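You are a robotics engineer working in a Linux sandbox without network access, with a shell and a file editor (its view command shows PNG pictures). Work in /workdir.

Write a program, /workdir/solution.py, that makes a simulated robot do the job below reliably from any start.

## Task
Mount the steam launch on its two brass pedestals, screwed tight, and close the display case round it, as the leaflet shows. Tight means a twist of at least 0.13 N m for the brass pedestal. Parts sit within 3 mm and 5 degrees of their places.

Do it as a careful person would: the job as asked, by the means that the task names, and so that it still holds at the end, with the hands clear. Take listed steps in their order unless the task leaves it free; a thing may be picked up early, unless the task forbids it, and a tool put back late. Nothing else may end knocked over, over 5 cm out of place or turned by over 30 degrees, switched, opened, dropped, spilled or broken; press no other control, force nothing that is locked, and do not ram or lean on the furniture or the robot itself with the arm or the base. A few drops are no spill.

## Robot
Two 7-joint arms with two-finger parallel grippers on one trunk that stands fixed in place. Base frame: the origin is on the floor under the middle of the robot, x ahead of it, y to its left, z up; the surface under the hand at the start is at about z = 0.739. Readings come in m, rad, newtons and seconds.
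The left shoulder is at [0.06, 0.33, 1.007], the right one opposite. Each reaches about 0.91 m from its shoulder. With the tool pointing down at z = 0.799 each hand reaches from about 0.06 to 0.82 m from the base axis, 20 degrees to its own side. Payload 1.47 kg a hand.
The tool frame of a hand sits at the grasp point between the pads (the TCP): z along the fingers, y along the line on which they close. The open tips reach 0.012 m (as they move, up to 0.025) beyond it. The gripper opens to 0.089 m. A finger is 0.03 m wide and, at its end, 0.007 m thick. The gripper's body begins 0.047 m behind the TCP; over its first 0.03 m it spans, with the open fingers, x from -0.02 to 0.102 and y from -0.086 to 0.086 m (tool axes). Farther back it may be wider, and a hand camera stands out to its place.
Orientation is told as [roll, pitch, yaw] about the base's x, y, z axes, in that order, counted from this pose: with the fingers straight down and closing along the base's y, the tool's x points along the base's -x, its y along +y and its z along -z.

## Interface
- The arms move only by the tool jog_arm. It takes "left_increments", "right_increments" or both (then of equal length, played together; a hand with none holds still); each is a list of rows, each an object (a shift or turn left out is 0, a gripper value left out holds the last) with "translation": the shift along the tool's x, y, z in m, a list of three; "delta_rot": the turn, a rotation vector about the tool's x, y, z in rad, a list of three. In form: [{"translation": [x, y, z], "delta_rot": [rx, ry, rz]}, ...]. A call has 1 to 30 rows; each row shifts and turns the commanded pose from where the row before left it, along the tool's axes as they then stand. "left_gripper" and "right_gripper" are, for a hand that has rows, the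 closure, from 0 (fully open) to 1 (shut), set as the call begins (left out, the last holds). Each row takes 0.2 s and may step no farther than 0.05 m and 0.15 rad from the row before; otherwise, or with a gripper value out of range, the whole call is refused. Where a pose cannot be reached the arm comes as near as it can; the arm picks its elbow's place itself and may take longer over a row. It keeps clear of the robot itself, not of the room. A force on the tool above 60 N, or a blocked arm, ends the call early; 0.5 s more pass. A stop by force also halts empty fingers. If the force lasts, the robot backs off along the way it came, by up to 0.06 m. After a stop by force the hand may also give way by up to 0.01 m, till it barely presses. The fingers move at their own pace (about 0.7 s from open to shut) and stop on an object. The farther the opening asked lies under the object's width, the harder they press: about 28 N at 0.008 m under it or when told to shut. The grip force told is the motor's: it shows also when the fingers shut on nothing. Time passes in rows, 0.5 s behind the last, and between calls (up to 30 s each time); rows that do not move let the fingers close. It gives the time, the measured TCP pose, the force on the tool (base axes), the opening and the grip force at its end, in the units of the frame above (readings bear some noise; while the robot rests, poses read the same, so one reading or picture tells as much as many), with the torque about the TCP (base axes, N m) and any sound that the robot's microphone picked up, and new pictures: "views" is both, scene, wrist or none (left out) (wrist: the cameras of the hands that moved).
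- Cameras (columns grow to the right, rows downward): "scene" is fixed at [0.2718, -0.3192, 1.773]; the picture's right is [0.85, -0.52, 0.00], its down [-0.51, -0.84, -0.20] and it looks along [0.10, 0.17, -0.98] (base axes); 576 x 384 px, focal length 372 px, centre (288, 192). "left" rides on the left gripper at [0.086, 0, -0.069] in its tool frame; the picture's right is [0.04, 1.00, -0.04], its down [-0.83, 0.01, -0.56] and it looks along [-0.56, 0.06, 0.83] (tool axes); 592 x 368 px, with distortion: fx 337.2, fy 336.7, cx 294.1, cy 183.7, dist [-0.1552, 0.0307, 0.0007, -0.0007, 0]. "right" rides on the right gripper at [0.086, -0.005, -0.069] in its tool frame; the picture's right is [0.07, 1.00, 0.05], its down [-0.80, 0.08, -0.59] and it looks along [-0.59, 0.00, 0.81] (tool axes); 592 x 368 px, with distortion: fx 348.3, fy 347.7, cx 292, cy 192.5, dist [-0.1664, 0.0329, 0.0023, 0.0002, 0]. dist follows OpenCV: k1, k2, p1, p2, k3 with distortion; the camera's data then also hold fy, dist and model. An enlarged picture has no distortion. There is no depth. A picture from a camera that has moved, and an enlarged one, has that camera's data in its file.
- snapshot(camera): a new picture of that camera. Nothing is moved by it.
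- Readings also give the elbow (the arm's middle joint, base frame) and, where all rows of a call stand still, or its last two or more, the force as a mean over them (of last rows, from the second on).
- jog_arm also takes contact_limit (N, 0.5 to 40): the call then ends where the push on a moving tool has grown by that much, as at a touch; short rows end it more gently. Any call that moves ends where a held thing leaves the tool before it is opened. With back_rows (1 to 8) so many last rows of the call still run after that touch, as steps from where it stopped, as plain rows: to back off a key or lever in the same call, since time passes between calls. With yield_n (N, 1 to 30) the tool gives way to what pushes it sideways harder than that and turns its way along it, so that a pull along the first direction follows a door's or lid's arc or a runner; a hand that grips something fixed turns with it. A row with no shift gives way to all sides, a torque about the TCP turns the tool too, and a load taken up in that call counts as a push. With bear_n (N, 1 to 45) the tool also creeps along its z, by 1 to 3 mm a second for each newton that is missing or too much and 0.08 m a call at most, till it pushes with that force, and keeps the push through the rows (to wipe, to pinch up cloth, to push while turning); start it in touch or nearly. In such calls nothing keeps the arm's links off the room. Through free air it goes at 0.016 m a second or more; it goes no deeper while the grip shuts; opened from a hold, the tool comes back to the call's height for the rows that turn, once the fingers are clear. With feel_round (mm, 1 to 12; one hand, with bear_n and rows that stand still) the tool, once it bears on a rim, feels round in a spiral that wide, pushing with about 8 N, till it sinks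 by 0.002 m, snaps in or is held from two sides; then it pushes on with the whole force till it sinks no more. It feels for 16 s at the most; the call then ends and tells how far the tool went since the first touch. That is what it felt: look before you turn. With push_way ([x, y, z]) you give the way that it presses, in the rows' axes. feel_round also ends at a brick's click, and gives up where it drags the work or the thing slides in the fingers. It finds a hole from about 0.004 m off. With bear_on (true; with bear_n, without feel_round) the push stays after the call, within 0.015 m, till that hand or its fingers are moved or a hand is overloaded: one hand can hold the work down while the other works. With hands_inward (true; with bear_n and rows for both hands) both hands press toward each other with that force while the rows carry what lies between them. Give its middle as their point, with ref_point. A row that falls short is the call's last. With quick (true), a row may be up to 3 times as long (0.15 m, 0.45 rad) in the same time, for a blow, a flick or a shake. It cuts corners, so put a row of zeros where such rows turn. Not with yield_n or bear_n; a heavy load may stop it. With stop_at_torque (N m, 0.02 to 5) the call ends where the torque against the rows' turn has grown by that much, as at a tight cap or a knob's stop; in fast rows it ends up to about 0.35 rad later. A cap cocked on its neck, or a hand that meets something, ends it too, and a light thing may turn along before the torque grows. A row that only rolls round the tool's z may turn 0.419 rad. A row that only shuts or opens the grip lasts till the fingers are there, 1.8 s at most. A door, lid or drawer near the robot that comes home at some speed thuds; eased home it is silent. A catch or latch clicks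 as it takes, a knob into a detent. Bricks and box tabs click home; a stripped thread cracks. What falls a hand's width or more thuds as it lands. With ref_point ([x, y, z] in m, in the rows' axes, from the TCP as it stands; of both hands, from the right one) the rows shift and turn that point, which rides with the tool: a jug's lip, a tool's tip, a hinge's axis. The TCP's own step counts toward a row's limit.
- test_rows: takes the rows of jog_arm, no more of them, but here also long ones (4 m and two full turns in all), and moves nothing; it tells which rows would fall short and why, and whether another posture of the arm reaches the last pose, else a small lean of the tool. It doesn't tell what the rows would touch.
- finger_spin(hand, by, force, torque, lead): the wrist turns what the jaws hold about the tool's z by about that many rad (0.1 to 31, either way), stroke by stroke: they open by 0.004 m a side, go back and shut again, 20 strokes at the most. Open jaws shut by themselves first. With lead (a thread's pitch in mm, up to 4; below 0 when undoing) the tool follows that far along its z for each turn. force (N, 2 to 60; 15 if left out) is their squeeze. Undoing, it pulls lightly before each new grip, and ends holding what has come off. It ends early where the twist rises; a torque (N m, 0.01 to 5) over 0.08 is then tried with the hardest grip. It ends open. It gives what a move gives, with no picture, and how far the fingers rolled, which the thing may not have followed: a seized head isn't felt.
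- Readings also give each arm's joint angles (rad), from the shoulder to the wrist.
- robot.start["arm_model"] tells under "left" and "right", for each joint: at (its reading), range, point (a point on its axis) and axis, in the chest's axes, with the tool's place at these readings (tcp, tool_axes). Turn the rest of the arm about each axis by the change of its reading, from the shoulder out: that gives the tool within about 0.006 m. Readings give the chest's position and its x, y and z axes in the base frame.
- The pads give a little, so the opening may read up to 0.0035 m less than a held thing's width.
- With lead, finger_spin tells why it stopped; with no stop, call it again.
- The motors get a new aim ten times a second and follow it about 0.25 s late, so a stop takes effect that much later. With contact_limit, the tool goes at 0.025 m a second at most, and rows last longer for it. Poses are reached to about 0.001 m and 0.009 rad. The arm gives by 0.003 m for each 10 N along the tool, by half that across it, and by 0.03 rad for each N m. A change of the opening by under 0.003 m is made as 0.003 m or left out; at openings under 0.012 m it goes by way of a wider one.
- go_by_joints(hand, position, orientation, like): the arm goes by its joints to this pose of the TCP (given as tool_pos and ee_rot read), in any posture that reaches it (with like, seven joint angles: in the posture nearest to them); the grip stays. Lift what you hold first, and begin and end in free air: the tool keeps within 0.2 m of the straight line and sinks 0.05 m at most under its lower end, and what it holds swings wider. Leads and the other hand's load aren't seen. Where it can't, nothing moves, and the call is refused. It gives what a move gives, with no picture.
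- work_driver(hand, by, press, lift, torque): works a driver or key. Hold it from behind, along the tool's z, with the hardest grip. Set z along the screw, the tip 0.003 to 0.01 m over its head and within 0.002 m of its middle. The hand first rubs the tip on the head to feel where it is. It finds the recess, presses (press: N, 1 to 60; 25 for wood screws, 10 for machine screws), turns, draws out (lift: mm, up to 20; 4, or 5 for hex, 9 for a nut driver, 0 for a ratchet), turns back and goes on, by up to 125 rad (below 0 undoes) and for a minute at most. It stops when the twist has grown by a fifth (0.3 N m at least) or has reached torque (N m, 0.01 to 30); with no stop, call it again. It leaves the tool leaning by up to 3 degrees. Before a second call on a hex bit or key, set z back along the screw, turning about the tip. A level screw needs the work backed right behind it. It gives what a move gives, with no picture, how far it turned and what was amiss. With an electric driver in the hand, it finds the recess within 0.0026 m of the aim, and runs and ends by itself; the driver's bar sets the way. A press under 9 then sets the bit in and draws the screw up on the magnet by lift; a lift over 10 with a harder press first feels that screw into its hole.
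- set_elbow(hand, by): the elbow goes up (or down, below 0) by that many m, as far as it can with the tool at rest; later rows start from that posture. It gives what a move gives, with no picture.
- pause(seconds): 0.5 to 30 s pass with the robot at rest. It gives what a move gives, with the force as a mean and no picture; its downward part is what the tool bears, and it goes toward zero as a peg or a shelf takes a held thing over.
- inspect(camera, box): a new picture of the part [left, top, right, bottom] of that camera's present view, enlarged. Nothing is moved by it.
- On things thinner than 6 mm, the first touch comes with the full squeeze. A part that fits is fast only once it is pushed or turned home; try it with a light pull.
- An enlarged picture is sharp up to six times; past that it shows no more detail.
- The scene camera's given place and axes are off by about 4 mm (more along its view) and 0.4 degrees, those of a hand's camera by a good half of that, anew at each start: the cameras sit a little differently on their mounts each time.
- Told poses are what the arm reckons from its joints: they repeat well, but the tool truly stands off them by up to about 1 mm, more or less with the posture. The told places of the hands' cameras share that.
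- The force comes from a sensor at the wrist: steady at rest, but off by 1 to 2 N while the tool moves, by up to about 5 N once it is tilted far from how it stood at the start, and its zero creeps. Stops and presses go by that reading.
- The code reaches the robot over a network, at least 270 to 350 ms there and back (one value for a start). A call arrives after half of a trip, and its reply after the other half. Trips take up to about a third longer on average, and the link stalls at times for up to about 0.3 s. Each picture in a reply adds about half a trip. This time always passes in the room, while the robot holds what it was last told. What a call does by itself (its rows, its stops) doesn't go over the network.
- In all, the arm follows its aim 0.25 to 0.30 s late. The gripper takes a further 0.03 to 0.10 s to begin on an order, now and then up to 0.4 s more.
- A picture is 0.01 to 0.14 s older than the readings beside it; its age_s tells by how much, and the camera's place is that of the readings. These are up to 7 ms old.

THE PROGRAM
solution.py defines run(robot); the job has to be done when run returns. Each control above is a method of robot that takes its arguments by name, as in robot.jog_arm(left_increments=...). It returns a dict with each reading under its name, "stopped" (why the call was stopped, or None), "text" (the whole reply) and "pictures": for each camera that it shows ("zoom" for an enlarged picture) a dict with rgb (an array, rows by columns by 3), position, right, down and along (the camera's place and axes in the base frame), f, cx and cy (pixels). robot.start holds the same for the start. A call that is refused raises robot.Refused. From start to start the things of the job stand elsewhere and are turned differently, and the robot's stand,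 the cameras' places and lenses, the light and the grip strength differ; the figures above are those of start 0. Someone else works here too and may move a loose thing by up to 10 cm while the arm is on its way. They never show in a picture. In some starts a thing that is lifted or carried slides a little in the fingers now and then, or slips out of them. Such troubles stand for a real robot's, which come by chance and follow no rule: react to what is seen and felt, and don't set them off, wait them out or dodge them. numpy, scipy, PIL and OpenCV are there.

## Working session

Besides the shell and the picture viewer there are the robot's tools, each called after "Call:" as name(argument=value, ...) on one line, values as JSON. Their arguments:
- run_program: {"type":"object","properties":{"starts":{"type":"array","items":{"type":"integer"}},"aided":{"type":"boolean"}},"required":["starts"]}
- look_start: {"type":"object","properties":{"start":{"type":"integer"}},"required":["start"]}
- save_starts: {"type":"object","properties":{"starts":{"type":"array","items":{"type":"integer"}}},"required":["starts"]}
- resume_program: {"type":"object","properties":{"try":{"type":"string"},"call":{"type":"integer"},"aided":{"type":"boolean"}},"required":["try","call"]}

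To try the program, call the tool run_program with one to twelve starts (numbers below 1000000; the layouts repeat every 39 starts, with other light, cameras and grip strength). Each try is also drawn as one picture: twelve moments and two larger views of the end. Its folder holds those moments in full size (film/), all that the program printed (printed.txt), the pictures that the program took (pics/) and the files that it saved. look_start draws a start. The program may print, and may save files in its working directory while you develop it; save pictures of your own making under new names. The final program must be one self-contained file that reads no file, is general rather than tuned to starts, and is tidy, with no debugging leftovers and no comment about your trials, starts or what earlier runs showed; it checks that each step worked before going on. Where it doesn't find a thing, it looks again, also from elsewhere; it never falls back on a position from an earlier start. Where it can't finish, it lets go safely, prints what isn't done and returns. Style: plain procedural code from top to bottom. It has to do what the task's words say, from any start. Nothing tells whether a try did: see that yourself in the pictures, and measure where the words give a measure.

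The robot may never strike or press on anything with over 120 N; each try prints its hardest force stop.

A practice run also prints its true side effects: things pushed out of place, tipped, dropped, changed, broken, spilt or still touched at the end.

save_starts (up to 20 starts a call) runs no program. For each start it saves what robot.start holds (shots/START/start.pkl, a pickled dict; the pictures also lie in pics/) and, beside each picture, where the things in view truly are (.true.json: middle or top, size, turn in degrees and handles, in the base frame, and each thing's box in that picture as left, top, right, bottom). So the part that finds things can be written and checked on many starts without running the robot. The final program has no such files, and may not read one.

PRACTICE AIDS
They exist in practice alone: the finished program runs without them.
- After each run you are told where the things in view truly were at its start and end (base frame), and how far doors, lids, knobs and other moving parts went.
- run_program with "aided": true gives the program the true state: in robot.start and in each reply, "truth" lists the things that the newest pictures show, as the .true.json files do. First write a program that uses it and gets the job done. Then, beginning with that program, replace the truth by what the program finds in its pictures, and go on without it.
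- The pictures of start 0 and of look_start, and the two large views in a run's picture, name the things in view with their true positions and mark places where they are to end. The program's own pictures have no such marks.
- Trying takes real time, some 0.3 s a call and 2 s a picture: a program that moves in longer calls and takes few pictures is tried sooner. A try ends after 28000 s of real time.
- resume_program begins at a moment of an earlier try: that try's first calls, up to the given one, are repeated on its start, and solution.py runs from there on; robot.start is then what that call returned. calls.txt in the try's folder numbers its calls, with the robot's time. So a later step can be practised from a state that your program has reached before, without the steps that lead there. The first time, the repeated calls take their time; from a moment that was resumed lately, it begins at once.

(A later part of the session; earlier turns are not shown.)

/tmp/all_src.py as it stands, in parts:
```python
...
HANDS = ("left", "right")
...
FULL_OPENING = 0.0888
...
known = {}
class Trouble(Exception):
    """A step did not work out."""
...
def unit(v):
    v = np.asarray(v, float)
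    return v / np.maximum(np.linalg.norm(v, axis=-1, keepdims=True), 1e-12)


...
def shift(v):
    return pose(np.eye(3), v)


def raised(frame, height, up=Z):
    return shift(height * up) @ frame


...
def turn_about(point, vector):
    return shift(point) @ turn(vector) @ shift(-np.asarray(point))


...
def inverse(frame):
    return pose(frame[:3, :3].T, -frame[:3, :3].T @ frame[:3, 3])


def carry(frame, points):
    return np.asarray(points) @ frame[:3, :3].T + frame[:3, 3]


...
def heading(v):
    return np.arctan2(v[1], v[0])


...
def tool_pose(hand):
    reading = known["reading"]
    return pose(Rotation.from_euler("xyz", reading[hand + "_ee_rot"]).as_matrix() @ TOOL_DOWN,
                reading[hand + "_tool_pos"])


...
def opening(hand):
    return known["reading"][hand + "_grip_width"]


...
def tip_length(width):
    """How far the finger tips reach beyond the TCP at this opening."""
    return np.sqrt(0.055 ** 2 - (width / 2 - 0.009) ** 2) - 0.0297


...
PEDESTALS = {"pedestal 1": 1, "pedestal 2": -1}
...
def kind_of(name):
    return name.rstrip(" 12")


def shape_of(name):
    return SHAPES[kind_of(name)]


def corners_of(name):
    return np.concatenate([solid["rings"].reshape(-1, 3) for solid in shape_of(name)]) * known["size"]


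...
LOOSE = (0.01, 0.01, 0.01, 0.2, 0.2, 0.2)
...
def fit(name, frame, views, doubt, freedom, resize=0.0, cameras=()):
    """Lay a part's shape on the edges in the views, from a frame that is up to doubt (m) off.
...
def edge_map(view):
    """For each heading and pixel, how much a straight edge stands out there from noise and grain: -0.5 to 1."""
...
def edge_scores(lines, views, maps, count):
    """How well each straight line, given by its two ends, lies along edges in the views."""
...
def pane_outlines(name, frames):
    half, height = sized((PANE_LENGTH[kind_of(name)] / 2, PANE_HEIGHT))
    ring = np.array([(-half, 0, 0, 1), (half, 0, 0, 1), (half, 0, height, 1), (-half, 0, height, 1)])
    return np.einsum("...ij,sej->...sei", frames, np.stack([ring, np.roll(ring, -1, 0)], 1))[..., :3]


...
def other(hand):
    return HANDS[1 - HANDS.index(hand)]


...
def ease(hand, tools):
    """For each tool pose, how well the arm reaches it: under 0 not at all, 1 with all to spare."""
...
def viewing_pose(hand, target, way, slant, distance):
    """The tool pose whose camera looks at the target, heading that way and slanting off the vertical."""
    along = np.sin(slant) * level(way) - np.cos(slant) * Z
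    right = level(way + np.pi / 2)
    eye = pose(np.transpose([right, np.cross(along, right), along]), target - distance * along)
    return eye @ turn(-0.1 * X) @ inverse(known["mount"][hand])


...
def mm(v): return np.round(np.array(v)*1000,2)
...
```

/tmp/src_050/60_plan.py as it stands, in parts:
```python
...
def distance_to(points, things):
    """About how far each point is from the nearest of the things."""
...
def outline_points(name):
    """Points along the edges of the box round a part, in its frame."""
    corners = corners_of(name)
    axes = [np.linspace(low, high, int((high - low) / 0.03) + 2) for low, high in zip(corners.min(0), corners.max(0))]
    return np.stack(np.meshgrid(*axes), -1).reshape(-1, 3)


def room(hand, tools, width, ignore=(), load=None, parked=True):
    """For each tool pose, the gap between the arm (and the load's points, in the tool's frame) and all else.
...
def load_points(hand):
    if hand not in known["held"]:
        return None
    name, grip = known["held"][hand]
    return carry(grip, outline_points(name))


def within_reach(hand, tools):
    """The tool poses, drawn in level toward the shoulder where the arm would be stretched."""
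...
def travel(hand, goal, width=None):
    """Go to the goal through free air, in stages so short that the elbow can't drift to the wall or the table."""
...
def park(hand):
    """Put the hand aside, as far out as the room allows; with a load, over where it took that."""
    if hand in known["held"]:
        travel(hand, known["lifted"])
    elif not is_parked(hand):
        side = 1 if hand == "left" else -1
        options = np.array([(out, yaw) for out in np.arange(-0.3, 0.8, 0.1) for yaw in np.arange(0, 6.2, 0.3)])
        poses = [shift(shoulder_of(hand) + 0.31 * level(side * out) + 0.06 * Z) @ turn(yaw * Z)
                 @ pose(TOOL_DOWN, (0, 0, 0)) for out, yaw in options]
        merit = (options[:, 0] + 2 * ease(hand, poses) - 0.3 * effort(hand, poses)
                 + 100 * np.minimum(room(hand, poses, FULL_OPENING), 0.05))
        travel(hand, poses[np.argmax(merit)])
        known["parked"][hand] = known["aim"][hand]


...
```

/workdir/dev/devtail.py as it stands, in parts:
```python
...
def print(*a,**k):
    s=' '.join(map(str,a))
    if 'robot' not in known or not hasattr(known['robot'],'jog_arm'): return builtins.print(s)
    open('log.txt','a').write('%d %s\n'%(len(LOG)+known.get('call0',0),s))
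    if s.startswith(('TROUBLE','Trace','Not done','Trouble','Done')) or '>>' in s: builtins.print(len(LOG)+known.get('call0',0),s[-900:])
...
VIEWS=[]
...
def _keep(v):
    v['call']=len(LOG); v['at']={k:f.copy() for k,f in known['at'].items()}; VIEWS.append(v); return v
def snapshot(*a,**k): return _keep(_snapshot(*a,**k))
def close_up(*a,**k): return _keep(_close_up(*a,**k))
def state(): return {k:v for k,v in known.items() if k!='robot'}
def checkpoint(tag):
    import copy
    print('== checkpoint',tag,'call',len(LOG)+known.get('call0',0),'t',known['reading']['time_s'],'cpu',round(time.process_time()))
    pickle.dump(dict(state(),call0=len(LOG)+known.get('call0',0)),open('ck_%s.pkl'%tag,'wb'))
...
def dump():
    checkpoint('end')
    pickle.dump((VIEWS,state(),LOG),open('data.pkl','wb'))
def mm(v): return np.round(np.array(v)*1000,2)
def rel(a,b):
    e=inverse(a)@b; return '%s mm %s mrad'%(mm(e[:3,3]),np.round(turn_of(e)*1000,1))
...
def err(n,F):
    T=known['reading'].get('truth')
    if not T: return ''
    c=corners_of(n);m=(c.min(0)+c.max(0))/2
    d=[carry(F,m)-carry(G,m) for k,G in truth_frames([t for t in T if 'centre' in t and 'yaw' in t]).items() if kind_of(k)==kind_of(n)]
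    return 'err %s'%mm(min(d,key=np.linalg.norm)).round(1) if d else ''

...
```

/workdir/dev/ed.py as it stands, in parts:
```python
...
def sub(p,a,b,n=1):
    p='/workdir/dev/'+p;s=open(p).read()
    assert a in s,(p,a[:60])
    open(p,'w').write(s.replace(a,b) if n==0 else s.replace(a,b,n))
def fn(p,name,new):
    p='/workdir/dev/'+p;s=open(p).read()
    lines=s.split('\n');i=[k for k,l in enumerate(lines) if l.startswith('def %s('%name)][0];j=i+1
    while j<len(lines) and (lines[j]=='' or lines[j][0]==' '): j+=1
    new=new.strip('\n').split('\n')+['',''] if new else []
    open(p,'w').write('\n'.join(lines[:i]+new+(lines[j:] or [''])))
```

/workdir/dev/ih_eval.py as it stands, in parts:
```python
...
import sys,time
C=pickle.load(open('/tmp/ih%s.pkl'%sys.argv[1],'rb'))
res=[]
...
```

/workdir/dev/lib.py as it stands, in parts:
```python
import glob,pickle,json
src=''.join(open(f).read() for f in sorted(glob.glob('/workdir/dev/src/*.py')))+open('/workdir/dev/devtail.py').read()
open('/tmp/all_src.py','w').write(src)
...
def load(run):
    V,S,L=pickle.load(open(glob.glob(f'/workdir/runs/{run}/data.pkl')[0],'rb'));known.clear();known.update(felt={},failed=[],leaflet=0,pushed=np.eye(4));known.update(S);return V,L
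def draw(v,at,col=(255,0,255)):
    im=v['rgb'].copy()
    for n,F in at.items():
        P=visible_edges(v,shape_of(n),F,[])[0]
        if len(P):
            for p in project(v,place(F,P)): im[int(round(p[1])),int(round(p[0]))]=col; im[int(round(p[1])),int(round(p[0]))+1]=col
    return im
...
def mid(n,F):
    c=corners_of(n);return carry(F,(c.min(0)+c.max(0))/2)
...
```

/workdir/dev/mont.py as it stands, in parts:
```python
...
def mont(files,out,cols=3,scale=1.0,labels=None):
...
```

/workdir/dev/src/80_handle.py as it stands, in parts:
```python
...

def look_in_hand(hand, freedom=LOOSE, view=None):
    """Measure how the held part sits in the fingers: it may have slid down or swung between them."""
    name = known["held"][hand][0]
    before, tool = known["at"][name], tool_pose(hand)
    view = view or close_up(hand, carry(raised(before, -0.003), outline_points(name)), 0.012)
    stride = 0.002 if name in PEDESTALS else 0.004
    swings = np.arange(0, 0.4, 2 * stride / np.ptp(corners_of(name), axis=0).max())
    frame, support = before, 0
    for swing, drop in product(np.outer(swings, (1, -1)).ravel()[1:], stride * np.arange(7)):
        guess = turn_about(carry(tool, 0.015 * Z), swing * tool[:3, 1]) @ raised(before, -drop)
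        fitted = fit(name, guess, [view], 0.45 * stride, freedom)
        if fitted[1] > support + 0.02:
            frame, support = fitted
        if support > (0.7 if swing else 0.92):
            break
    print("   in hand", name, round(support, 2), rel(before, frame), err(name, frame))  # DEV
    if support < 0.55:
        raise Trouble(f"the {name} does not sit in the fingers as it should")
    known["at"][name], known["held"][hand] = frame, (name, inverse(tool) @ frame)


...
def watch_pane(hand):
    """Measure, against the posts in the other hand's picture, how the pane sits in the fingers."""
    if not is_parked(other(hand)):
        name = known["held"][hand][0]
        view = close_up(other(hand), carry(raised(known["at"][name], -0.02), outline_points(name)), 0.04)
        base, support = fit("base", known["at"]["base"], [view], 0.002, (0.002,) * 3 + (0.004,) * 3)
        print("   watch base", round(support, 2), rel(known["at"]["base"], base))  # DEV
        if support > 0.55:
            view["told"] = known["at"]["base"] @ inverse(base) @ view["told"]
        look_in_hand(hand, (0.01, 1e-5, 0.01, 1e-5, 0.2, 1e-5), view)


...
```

```bash
cd /workdir/dev; python3 - <<'E'
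from ed import *
p='src/80_handle.py'
fn(p,'look_in_hand','''def note_hold(hand, frame, seen):
    name = known["held"][hand][0]
    print("   in hand", name, round(known["support"], 2), rel(known["at"][name], frame), err(name, frame))  # DEV
    if not seen:
        raise Trouble(f"the {name} does not sit in the fingers as it should")
    known["at"][name], known["held"][hand] = frame, (name, inverse(tool_pose(hand)) @ frame)


def look_in_hand(hand):
    """Measure how the held part sits in the fingers: it may have slid down or swung between them."""
    name = known["held"][hand][0]
    before, tool = known["at"][name], tool_pose(hand)
    view = close_up(hand, carry(raised(before, -0.003), outline_points(name)), 0.012)
    stride = 0.002 if name in PEDESTALS else 0.004
    swings = np.arange(0, 0.4, 2 * stride / np.ptp(corners_of(name), axis=0).max())
    frame, support = before, 0
    for swing, drop in product(np.outer(swings, (1, -1)).ravel()[1:], stride * np.arange(7)):
        guess = turn_about(carry(tool, 0.015 * Z), swing * tool[:3, 1]) @ raised(before, -drop)
        fitted = fit(name, guess, [view], 0.45 * stride, LOOSE)
        if fitted[1] > support + 0.02:
            frame, support = fitted
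        if support > (0.7 if swing else 0.92):
            break
    known["support"] = support  # DEV
    note_hold(hand, frame, support >= 0.55)


def look_at_pane(hand, view):
    """Measure how the held pane has slid and swung between the fingers."""
    def clearness(frames):
        return edge_scores(pane_outlines(name, frames), [view], [edge_map(view)], 14).mean(-1)

    def judged(guess):
        frame, support = fit(name, guess, [view], 0.0018, (0.01, 1e-5, 0.01, 1e-5, 0.2, 1e-5))
        return frame, (support + clearness(frame)) / 2

    name, grip = known["held"][hand]
    before, tips = known["at"][name], carry(inverse(grip), tip_length(0) * Z)
    best = judged(before)
    if best[1] < 0.85:
        slides = 0.002 * np.mgrid[-10:11, 0:1, -17:18].reshape(3, -1).T
        slides = shift(slides[distance_to(tips - slides, [(shape_of(name), np.eye(4))]) < 0.008])
        frames = np.array([before @ turn_about(tips, swing * Y) @ slides for swing in np.linspace(-0.6, 0.6, 71)])
        order = np.argsort([-clearness(some) for some in frames], axis=None)
        best = max(best, *map(judged, frames.reshape(-1, 4, 4)[order[:4]]), key=lambda found: found[1])
    known["support"] = best[1]  # DEV
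    note_hold(hand, best[0], best[1] > 0.6)
''')
sub(p,"        look_in_hand(hand, (0.01, 1e-5, 0.01, 1e-5, 0.2, 1e-5), view)","        look_at_pane(hand, view)")
p='src/60_plan.py'
sub(p,"""        travel(hand, known["lifted"])
""","""        poses = within_reach(hand, [raised(known["lifted"], height) for height in np.arange(0, 0.2, 0.02)])
        travel(hand, poses[np.argmax(np.minimum(room(hand, poses, opening(hand), load=load_points(hand)), 0.06))])
""")
p='devtail.py'
sub(p,"""VIEWS.append(v); return v""","""VIEWS.append(v)
    for old in VIEWS[-12:-6]: old.pop('edges',None)
    return v""")
sub(p,"'cpu',round(time.process_time()))","'cpu',round(time.process_time()),'MB',__import__('resource').getrusage(0).ru_maxrss//1024)")
sub(p,"""    checkpoint('end')
""","""    checkpoint('end')
    for old in VIEWS: old.pop('edges',None)
""")
E
cat > ih_eval2.py <<'E'
from lib import *
import lib,sys,time
C=pickle.load(open('/tmp/ih%s.pkl'%sys.argv[1],'rb'))
res=[]
got={}
lib.note_hold=lambda h,F,seen: got.update(F=F)
for c in C:
    known.clear(); known.update(c['state'],reading=c['reading'],at=dict(c['view']['at']),held={})
    name,view=c['name'],c['view']
    before,tool=known['at'][name],tool_pose(c['hand'])
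    known['held']={c['hand']:(name,inverse(tool)@before)}
    T=[t for t in c['reading']['truth'] if t['name']==kind_of(name)]
    if not T: continue
    t=min(T,key=lambda t:np.linalg.norm(t['centre']-mid(name,before)))
    t0=time.process_time()
    try: look_at_pane(c['hand'],view)
    except Exception as e: print(c['run'],c['call'],repr(e)); continue
    view.pop('edges');F=got['F']
    res.append(dict(run=c['run'],call=c['call'],name=name,s=known['support'],err=mid(name,F)-t['centre'],true=t['centre']-mid(name,before),tilt=t.get('tilt'),mytilt=np.degrees(np.arccos(F[2,2])),line=c['line'],t=time.process_time()-t0))
pickle.dump(res,open('/tmp/ihs%s.pkl'%sys.argv[1],'wb'))
E
export OMP_NUM_THREADS=1; time (python3 ih_eval2.py 0 & python3 ih_eval2.py 1; wait); python3 - <<'E'
import pickle,numpy as np
R=sum([pickle.load(open('/tmp/ihs%d.pkl'%i,'rb')) for i in (0,1)],[])
print(len(R),np.mean([r['t'] for r in R]),np.max([r['t'] for r in R]),np.mean([r['s']<.85 for r in R]))
for r in R:
    e=np.linalg.norm(r['err'])*1000
    if e>3 or r['s']<.74 or np.linalg.norm(r['true'])>.01: print(r['run'],r['call'],r['name'],(r['true']*1000).round(),(r['err']*1000).round(1),round(r['s'],2),r['tilt'],round(r['mytilt'],1))
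E
```

```text
553 0.7902667275895116 1.1385912199999986 0.32368896925858953
051_start141 403 long pane 1 [-1. -0. 27.] [ 0.5 -0.3 -7.8] 0.71 0 0.8
051_start141 410 long pane 1 [-1. -0. 28.] [1.  0.2 0.1] 0.83 0 0.2
051_start141 413 long pane 1 [-0. -0. 52.] [  0.3   0.2 -28.4] 0.47 1 1.3
051_start141 421 long pane 1 [-1. -0. 52.] [  1.7  -0.  -26.4] 0.41 1 0.4
051_start141 493 long pane 1 [-0.  1. -3.] [ 0.7  0.3 -0.1] 0.72 0 0.4
051_start141 496 long pane 1 [-1.  1. 24.] [ 0.9 -0.2  0.6] 0.84 1 1.1
051_start141 503 long pane 1 [-1.  1. 24.] [ 0.9 -0.6 -0.7] 0.69 1 0.3
051_start141 506 long pane 1 [-1. -1. 49.] [  0.9   1.  -24.5] 0.32 2 8.4
051_start141 515 long pane 1 [ 0.  0. 46.] [  1.9  -0.5 -12.2] 0.43 3 3.5
051_start141 543 long pane 1 [ -1.  -1. -15.] [0.5 0.1 0.8] 0.85 0 0.2
051_start138 331 short pane 1 [ 1. -2. -3.] [-0.6  1.6  2.5] 0.81 0 0.1
051_start138 403 long pane 1 [ 1.  0. -3.] [-0.6 -0.3  2.9] 0.89 1 0.3
050_start125 320 long pane 1 [-0.  0.  0.] [-0.2  0.7 -1. ] 0.68 0 0.5
050_start125 323 long pane 1 [ 0. -2.  1.] [-0.1  1.7 -0.4] 0.74 0 0.3
050_start125 326 long pane 1 [ 0. -1.  0.] [ 0.2 -0.2 -0.3] 0.71 0 0.8
048_start116 367 short pane 1 [ -1.   0. -27.] [ 0.1 -0.1  0.7] 0.86 0 0.5
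048_start116 370 short pane 1 [ 0.  3. -0.] [-0.1 -2.7  3. ] 0.84 0 0.3
051_start146 443 long pane 2 [-0. -0. -2.] [0.1 0.7 1.1] 0.7 0 0.6
051_start146 446 long pane 2 [-1. -1.  0.] [ 0.7 -0.1  1.5] 0.71 0 0.2
051_start144 450 long pane 1 [  0.  -1. -23.] [-0.6  0.  -0.2] 0.91 0 0.3
051_start142 498 short pane 2 [ 1.  1. 30.] [ 0.2 -0.3  0.6] 0.76 21 20.7
051_start142 503 short pane 2 [ 0. -5. 30.] [ 18.1   4.6 -56.6] 0.75 21 0.3
051_start142 538 short pane 2 [ 4.  1. -1.] [-3.6 -0.9  1. ] 0.78 1 0.6
050_start130 269 short pane 1 [ -1.   0. -16.] [-0.6 -0.6 -0.7] 0.82 0 0.1
050_start130 405 long pane 1 [-1. 12.  1.] [-0.1 -0.4 -0.7] 0.88 0 0.2
050_start130 407 long pane 1 [-1. 14.  1.] [-0.2 -0.5 -0.7] 0.94 0 0.2
050_start128 457 long pane 2 [-1.  0.  1.] [ 2.9  2.6 -0.1] 0.86 0 0.1
050_start124 441 long pane 1 [0. 0. 0.] [ 0.   0.5 -1.3] 0.63 0 0.7
050_start124 444 long pane 1 [-0. -1.  2.] [ 0.   1.4 -1.2] 0.7 1 1.1
050_start124 450 long pane 1 [ 0. -1.  1.] [-0.1  1.9 -2.1] 0.71 1 0.7
050_start124 456 long pane 1 [ 0. -2.  2.] [-0.4  1.4 -2.6] 0.67 1 1.3
050_start124 463 long pane 1 [ 0. -3.  3.] [-0.2  2.7 -2.4] 0.68 0 0.5
050_start124 469 long pane 1 [-0. -2.  3.] [ 0.1  1.5 -2.8] 0.7 1 0.4
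050_start124 476 long pane 1 [-0. -2.  3.] [ 0.   1.3 -3.4] 0.73 0 1.0
047_start108 350 long pane 1 [ 1. -1. -1.] [-1.6  3.   0.2] 0.83 0 0.2
047_start108 375 long pane 2 [-0.  0. -1.] [-1.5  3.5 -0.3] 0.73 0 0.5
047_start108 381 long pane 2 [-0.  0.  2.] [-0.9  1.8 -1.9] 0.72 0 0.2
047_start103 74 short pane 2 [ 1. -1.  0.] [-0.3  0.7  0.6] 0.71 0 0.2
real	3m43.734s
user	7m12.950s
sys	0m5.753s
```

```bash
cd /workdir/dev; ./lg 050_start124 428 500 "plan "; ./r <<'E'
V,L=load('050_start124')
vs=[v for v in V if v['call'] in (441,456)]
n='long pane 1'
ims=[]
for v in vs:
    ims+= [v['rgb'], draw(v,{n:v['at'][n],'base':v['at']['base']})]
mont(ims,'/tmp/m.png',2,1)
E
```

```text
428 measure long pane 1 left 1.17 err [0. -0.7 0.1] 1.0
430 glance long pane 1 [0.96] [0. 0.03 -0. ] mm [-0. -0. -0.] mrad err [0. -0.7 0.1]
433 grip long pane 1 left 3.0 2.97 0 [-0.77 -0.14 -0.47] mm [-1.9 0.9 -1. ] mrad [-0.4 -0.1 -0.2]
436 glance base [0.93, 0.93] [-0.07 -0.13 0. ] mm [-0. 0. -0.6] mrad err [-1. -0.6 -0.5]
436 watch ((7.56), array([0.47, -0.14, 1.18]))
441 watch base 0.85 [0.16 -0.07 1.06] mm [-0.5 0.3 3.9] mrad
441 in hand long pane 1 0.74 [0.08 -0. -0.91] mm [-0. -11.3 0. ] mrad err [0. 0.5 -1.1]
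444 watch base 0.89 [0.2 -0.17 1.13] mm [-0.7 0.2 4.4] mrad
444 in hand long pane 1 0.79 [-1.97 -0. 0.34] mm [-0. 18.3 0. ] mrad err [0. 1.5 -0.9]
445 over [0.4 0.07 5.88] mm [-0. -2.1 -1.9] mrad
450 watch base 0.87 [0.24 -0.04 0.99] mm [0.1 0.2 4.6] mrad
450 in hand long pane 1 0.78 [-0.85 -0. -0.79] mm [-0. -3.6 0. ] mrad err [-0.1 1.9 -1.8]
450 feel (0, 0, 0) [-0.99 0.72 -5.32] mm [-0. -11.7 -0.9] mrad [-1.2 4.6 3.7] [-0.23, 0.07, -0.07]
452 over [-0.29 -0.34 4.9 ] mm [3. 5.2 -0.9] mrad
456 watch base 0.89 [0.45 -0.13 1. ] mm [-1. 0. 4.2] mrad
456 in hand long pane 1 0.77 [1.54 0.02 -0.96] mm [-0. -25.3 0. ] mrad err [-0.3 1.7 -2.6]
456 feel (0, 0.8, 0) [0.94 1.39 -5.07] mm [-2. -24.1 0.1] mrad [-2. 4. 3.1] [-0.17, 0.11, -0.03]
458 over [0.22 0.41 5.67] mm [2. -2.1 -2. ] mrad
463 watch base 0.89 [0.62 0. 1.19] mm [-0.8 -0.1 4.5] mrad
463 in hand long pane 1 0.8 [-0.64 -0. 0.99] mm [-0. 11.7 -0. ] mrad err [-0.2 2.8 -2.2]
463 feel (0, -0.8, 0) [-0.78 -0.51 -2.66] mm [-3. 4.6 5.1] mrad [-1.2 3.4 3.5] [-0.26, 0.0, -0.11]
465 over [-0.12 -0.49 4.42] mm [-5. -0.4 5.1] mrad
469 watch base 0.89 [0.74 -0.1 1.22] mm [-0.6 -0.1 4.6] mrad
469 in hand long pane 1 0.8 [0.14 0.06 -0.52] mm [-0. -2.1 0. ] mrad err [0.2 1.9 -2.8]
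469 feel (0.9, 0, 0) [0.77 -0.26 -3.3 ] mm [-5. -6.4 5.1] mrad [-0.8 3.3 4.7] [-0.04, -0.02, -0.01]
471 over [0.02 -0.11 4.81] mm [-0. -1.4 -4.9] mrad
476 watch base 0.88 [0.83 -0.05 1.06] mm [-0.7 -0.1 5. ] mrad
476 in hand long pane 1 0.8 [1.47 -0. -0.28] mm [-0. -12.6 0. ] mrad err [0. 1.4 -3.1]
476 feel (-0.9, 0, 0) [-0.1 0.84 -6.57] mm [-0. -17. -2.9] mrad [-0.9 4.2 3.3] [-0.18, 0.0, 0.05]
481 down [0.51 0.82 -2.74] mm [2. -10. 0.] mrad [-3.3 2.5 7. ] [0.02, 0.06, 0.04]
488 confirm long pane 1 0.89 0.95 [-0.18 -0.33 -0.27] mm [0. 3.1 -0.3] mrad
488 == checkpoint l1 call 488 t 1080.5 cpu 126
492 measure long pane 2 left 1.2 err [-0.2 -0. 0.4] 1.0
494 glance long pane 2 [0.96] [0. -0.34 -0. ] mm [-0. -0. -0.] mrad err [-0.3 -0.4 0.4]
497 grip long pane 2 left 3.0 2.97 0 [0.04 0.18 -0.23] mm [2. -2.8 2.1] mrad [-0.7 0.2 -0.1]
500 glance base [0.95, 0.93] [-0.2 -0.54 -0. ] mm [-0. 0. 0.4] mrad err [-0.8 -0.5 -0.5]
500 watch ((6.51), array([0.4 , 0.01, 1.1 ]))
```

View /tmp/m.png

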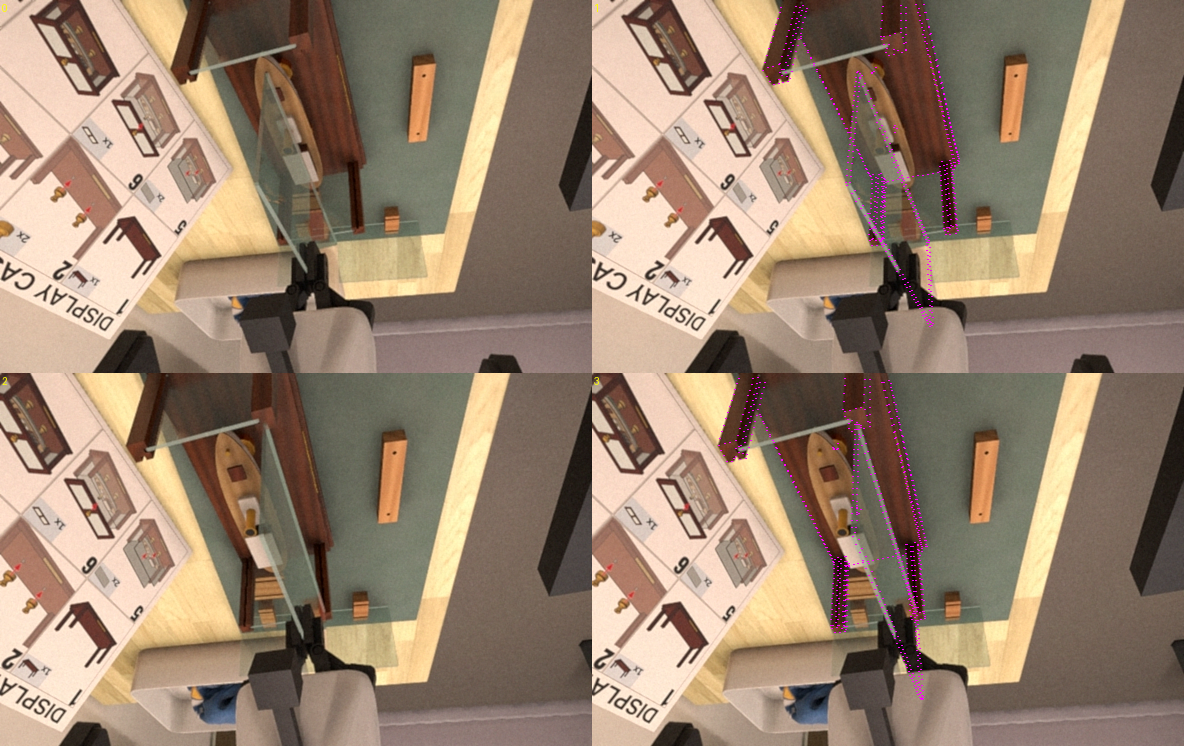

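```bash
cd /workdir/dev; ./r <<'E'
rows=[]
for i in (0,1):
    C=pickle.load(open('/tmp/ih%d.pkl'%i,'rb')); R={(r['run'],r['call']):r for r in pickle.load(open('/tmp/ihs%d.pkl'%i,'rb'))}
    for c in C:
        r=R.get((c['run'],c['call']))
        if not r: continue
        known.update(c['state']); F=c['view']['at'][c['name']]
        s=abs(unit(mid(c['name'],F)-c['view']['told'][:3,3])@F[:3,1])
        rows.append((s,abs(r['err']@F[:3,0])*1000,abs(r['err'][2])*1000,r['s'],c['run'],c['call'],c['name']))
    del C
A=np.array([r[:4] for r in rows])
for a,b in ((0,.2),(.2,.3),(.3,.4),(.4,.5),(.5,.6),(.6,.7),(.7,1)):
    m=(A[:,0]>a)&(A[:,0]<=b)&(A[:,2]<6)
    if m.any(): print(a,b,m.sum(),np.sqrt((A[m,1]**2).mean()).round(2),np.sqrt((A[m,2]**2).mean()).round(2),A[m,3].mean().round(2),len({(r[4],r[6]) for r,k in zip(rows,m) if k}))
print(sorted({(r[4],r[6]) for r in rows if r[0]<.35}))
E
```

```text
0 0.2 8 1.65 2.19 0.71 2
0.2 0.3 2 0.66 1.16 0.66 2
0.3 0.4 3 0.5 1.3 0.75 1
0.4 0.5 3 0.1 0.8 0.81 1
0.5 0.6 12 0.82 0.53 0.87 7
0.6 0.7 26 0.97 0.59 0.87 13
0.7 1 493 0.7 0.71 0.87 164
[('050_start124', 'long pane 1'), ('050_start125', 'long pane 1'), ('051_start146', 'long pane 2')]
```

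```bash
cd /workdir/dev; ./r <<'E'
for run,n in [('050_start124', 'long pane 1'), ('050_start125', 'long pane 1'), ('051_start146', 'long pane 2')]:
    V,L=load(run)
    lines=open(f'/workdir/runs/{run}/log.txt').read().split('\n')
    k=[i for i,l in enumerate(lines) if 'in hand '+n in l][0]
    c=int([l for l in lines[:k] if ' watch (' in l][-1].split()[0])
    v=[v for v in V if v['call']==c][0]
    for x in L[:c]: known['reading'].update(x[2])
    hand=v['camera'];known['at']=dict(v['at']);known['held']={hand:(n,inverse(tool_pose(hand))@v['at'][n])}
    known['aim']={h:tool_pose(h) for h in HANDS}
    frame=known['at'][n];o=other(hand)
    print(run,c,hand,'pane',mm(mid(n,frame)),'base',mm(known['at']['base'][:3,3]),'normal',frame[:3,1].round(2),'elbow',known['reading'][hand+'_elbow'])
    points = np.concatenate([carry(raised(frame, height), outline_points(n)) for height in (0, -0.04)])
    w0=heading(frame[:3,1]*np.sign(frame[0,1]))
    for dw in (-1.05,-.79,-.52,-.26,0,.26,.52,.79,1.05,1.3,np.pi-.79,np.pi,np.pi+.79):
        opts=[(w0+dw,s,d) for s in (.5,.7,.9,1.1,1.3) for d in (.2,.24,.28,.33,.4)]
        P=np.array([viewing_pose(o,points.mean(0),*x) for x in opts])
        e=ease(o,P);r=room(o,P,FULL_OPENING,parked=False)
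        print('  ',round(dw,2),' '.join(''.join('O' if a>.1 and b>.025 else 'r' if a>.1 else 'e' if b>.025 else '.' for a,b in zip(e[i:i+5],r[i:i+5])) for i in range(0,25,5)))
E
```

```text
050_start124 436 left pane [532.98  54.76 968.2 ] base [554.16  53.35 758.97] normal [ 1.   -0.04  0.  ] elbow [0.1709, 0.2831, 1.2789]
   -1.05 rr... rr... r.... ..... .....
   -0.79 rrr.. rrr.. rrr.. rrr.. rrr..
   -0.52 rrr.. rrrr. rrrrr rrrrr rrrrr
   -0.26 rrrr. rrrrr rrrrr rrrrr rrrrr
   0 rrrr. rrrrr rrrrr rrrrr rOrrr
   0.26 rrrrr rrrrr rrrrr rrrrr rOOrr
   0.52 rrrrr rrrrr rrrrr rrrrr .e...
   0.79 ..... rrrrr rrrrr rrrrr .....
   1.05 rrrr. rrrrr rrrrr rrrrr rrrrr
   1.3 rrrr. rrrrO rrrrO rrrrO rrrOO
   2.35 r.... r...e ....e ...ee .....
   3.14 ..... ..... ..... ....e .....
   3.93 r.... ..... ..... ..... .....
050_start125 317 left pane [549.04 162.3  955.73] base [565.81 168.49 758.05] normal [0.93 0.36 0.  ] elbow [0.149, 0.3091, 1.2899]
   -1.05 ..... ..... ..... ..... .....
   -0.79 ..... ..... rrr.. rrrr. rrrr.
   -0.52 ..... rrrr. rrrrr rrrrr rrrrr
   -0.26 ..... rrrrr rrrrr rrrrr rOrrr
   0 ..... rrrrr rrrrr rrrrr rOOrr
   0.26 ..... ....r rrrrr .rrrr .ee..
   0.52 ..... rrrrr rrrrr rrrrr ..e..
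   0.79 ..... rrrrr rrrrr rrrrr rrrrr
   1.05 ..... rrrrO rrrrO rrrrr rrrrr
   1.3 ..... rrr.e rrrrO rrrrr rrrrr
   2.35 ..... ....e ....e ...ee .....
   3.14 ..... ..... ..... ..... .....
   3.93 ..... ..... ..... ..... .....
051_start146 437 left pane [637.43  63.02 948.78] base [655.03  58.41 748.83] normal [ 0.97 -0.23 -0.  ] elbow [0.2659, 0.2709, 1.2139]
   -1.05 ..... ..... ..... ..... .....
   -0.79 ..... ..... ..... ..... .....
   -0.52 ..... ..... ..... r.... r....
   -0.26 ..... rr... rrrr. rrrrr rrrrr
   0 ..... rrrrr rrrrr rrrrr rrrrr
   0.26 ..... rrrrr rrrrr rrrrr rrrrr
   0.52 ..... rrrrr rrrrr rrrOO .eeOO
   0.79 ..... ..... ....e ...ee ..eee
   1.05 ..... rrrrr rrrrO rrrrO ...eO
   1.3 ..... rrrrr rrrrO rrrrO rrrOO
   2.35 ..... ....e ....e ...ee ..eee
   3.14 ..... ....e ...ee ..eee .....
   3.93 ..... ..... ..... ..... .....
```

```bash
cd /workdir/dev; python3 - <<'E'
from ed import *
p='src/80_handle.py'
fn(p,'note_hold','''def note_hold(hand, frame, support):
    name = known["held"][hand][0]
    print("   in hand", name, round(support, 2), rel(known["at"][name], frame), err(name, frame))  # DEV
    if support < 0.55:
        raise Trouble(f"the {name} does not sit in the fingers as it should")
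    known["at"][name], known["held"][hand] = frame, (name, inverse(tool_pose(hand)) @ frame)
''')
sub(p,'''    known["support"] = support  # DEV
    note_hold(hand, frame, support >= 0.55)''','''    note_hold(hand, frame, support)''')
sub(p,'''    known["support"] = best[1]  # DEV
    note_hold(hand, best[0], best[1] > 0.6)''','''    note_hold(hand, *best)''')
E
./res.sh 051_start142 t430 8
```

```text
430 == checkpoint t430 call 430 t 1023.4 cpu 141
```

Call:
resume_program(try="051_start142", call=430, aided=true)

```text
start 142: the program ran to its end; ended at 1466 s after 168 calls; force stops 0; side effects: end pane is still touched; picture: runs/052_start142/film.png
truly, at the start (base frame, m): display case base middle [0.501, 0.03, 0.822], turned 89.0 degrees; model steam launch middle [0.346, 0.25, 0.793], turned -2.0 degrees; display case lid middle [0.45, -0.313, 0.77], turned -178.0 degrees; long pane middle [0.47, 0.364, 0.814], turned -1.0 degrees; short pane middle [0.529, 0.295, 0.811], turned -6.0 degrees; long pane middle [0.47, 0.329, 0.814], turned -1.0 degrees; short pane middle [0.536, 0.247, 0.814], turned -1.0 degrees; brass pedestal middle [0.307, -0.046, 0.767], turned 44.0 degrees; brass pedestal middle [0.345, -0.09, 0.767], turned -4.0 degrees; display case project board middle [0.447, 0.044, 0.759], turned -91.0 degrees; display case leaflet middle [0.746, 0.154, 0.876], turned -95.0 degrees
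truly, at the end (base frame, m): display case base middle [0.5, -0.019, 0.822], turned 102.0 degrees; model steam launch middle [0.5, -0.019, 0.832], turned 102.0 degrees; display case lid middle [0.46, -0.244, 0.77], turned -178.0 degrees; long pane middle [0.475, 0.434, 0.814], turned 0.0 degrees; short pane middle [0.514, 0.147, 1.028], turned 62.0 degrees; long pane middle [0.475, 0.4, 0.814], turned 0.0 degrees; short pane middle [0.473, 0.107, 0.832], turned 12.0 degrees; brass pedestal middle [0.491, 0.024, 0.791], turned 6.0 degrees; brass pedestal middle [0.509, -0.061, 0.791], turned -30.0 degrees; display case leaflet middle [0.746, 0.154, 0.876], turned -95.0 degrees; display case project board middle [0.454, 0.113, 0.759], turned -90.0 degrees
463 Trouble: the base has moved
470    [40] >> left hand out of reach, approached as far as the arm can: row 1 (row 1: the arm is stretched; short by 0.021 m and 0.0 rad)
470 Trouble: the left hand was stopped on its way
477    [47] >> left hand out of reach, approached as far as the arm can: row 2 (row 2: the arm is stretched; short by 0.008 m and 0.0 rad)
477 Trouble: the left hand was stopped on its way
478    [48] >> left hand out of reach, approached as far as the arm can: row 2 (row 2: the arm is stretched; short by 0.013 m and 0.0 rad)
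512 Trouble: the base has moved
517    [87] >> left hand out of reach, approached as far as the arm can: row 2 (row 2: joint 7 at its end (1 is at the shoulder); short by 0.011 m and 0.017 rad)
517 Trouble: the left hand was stopped on its way
518    [88] >> left hand out of reach, approached as far as the arm can: row 2 (row 2: joint 7 at its end (1 is at the shoulder); short by 0.011 m and 0.0 rad)
554 Trouble: the base has moved
562    [132] >> left hand out of reach, approached as far as the arm can: row 2 (row 2: joint 7 at its end (1 is at the shoulder); short by 0.01 m and 0.0 rad)
562 Trouble: the left hand was stopped on its way
563    [133] >> left hand out of reach, approached as far as the arm can: row 2 (row 2: joint 7 at its end (1 is at the shoulder); short by 0.011 m and 0.0 rad)
598 Trouble: the base has moved
```

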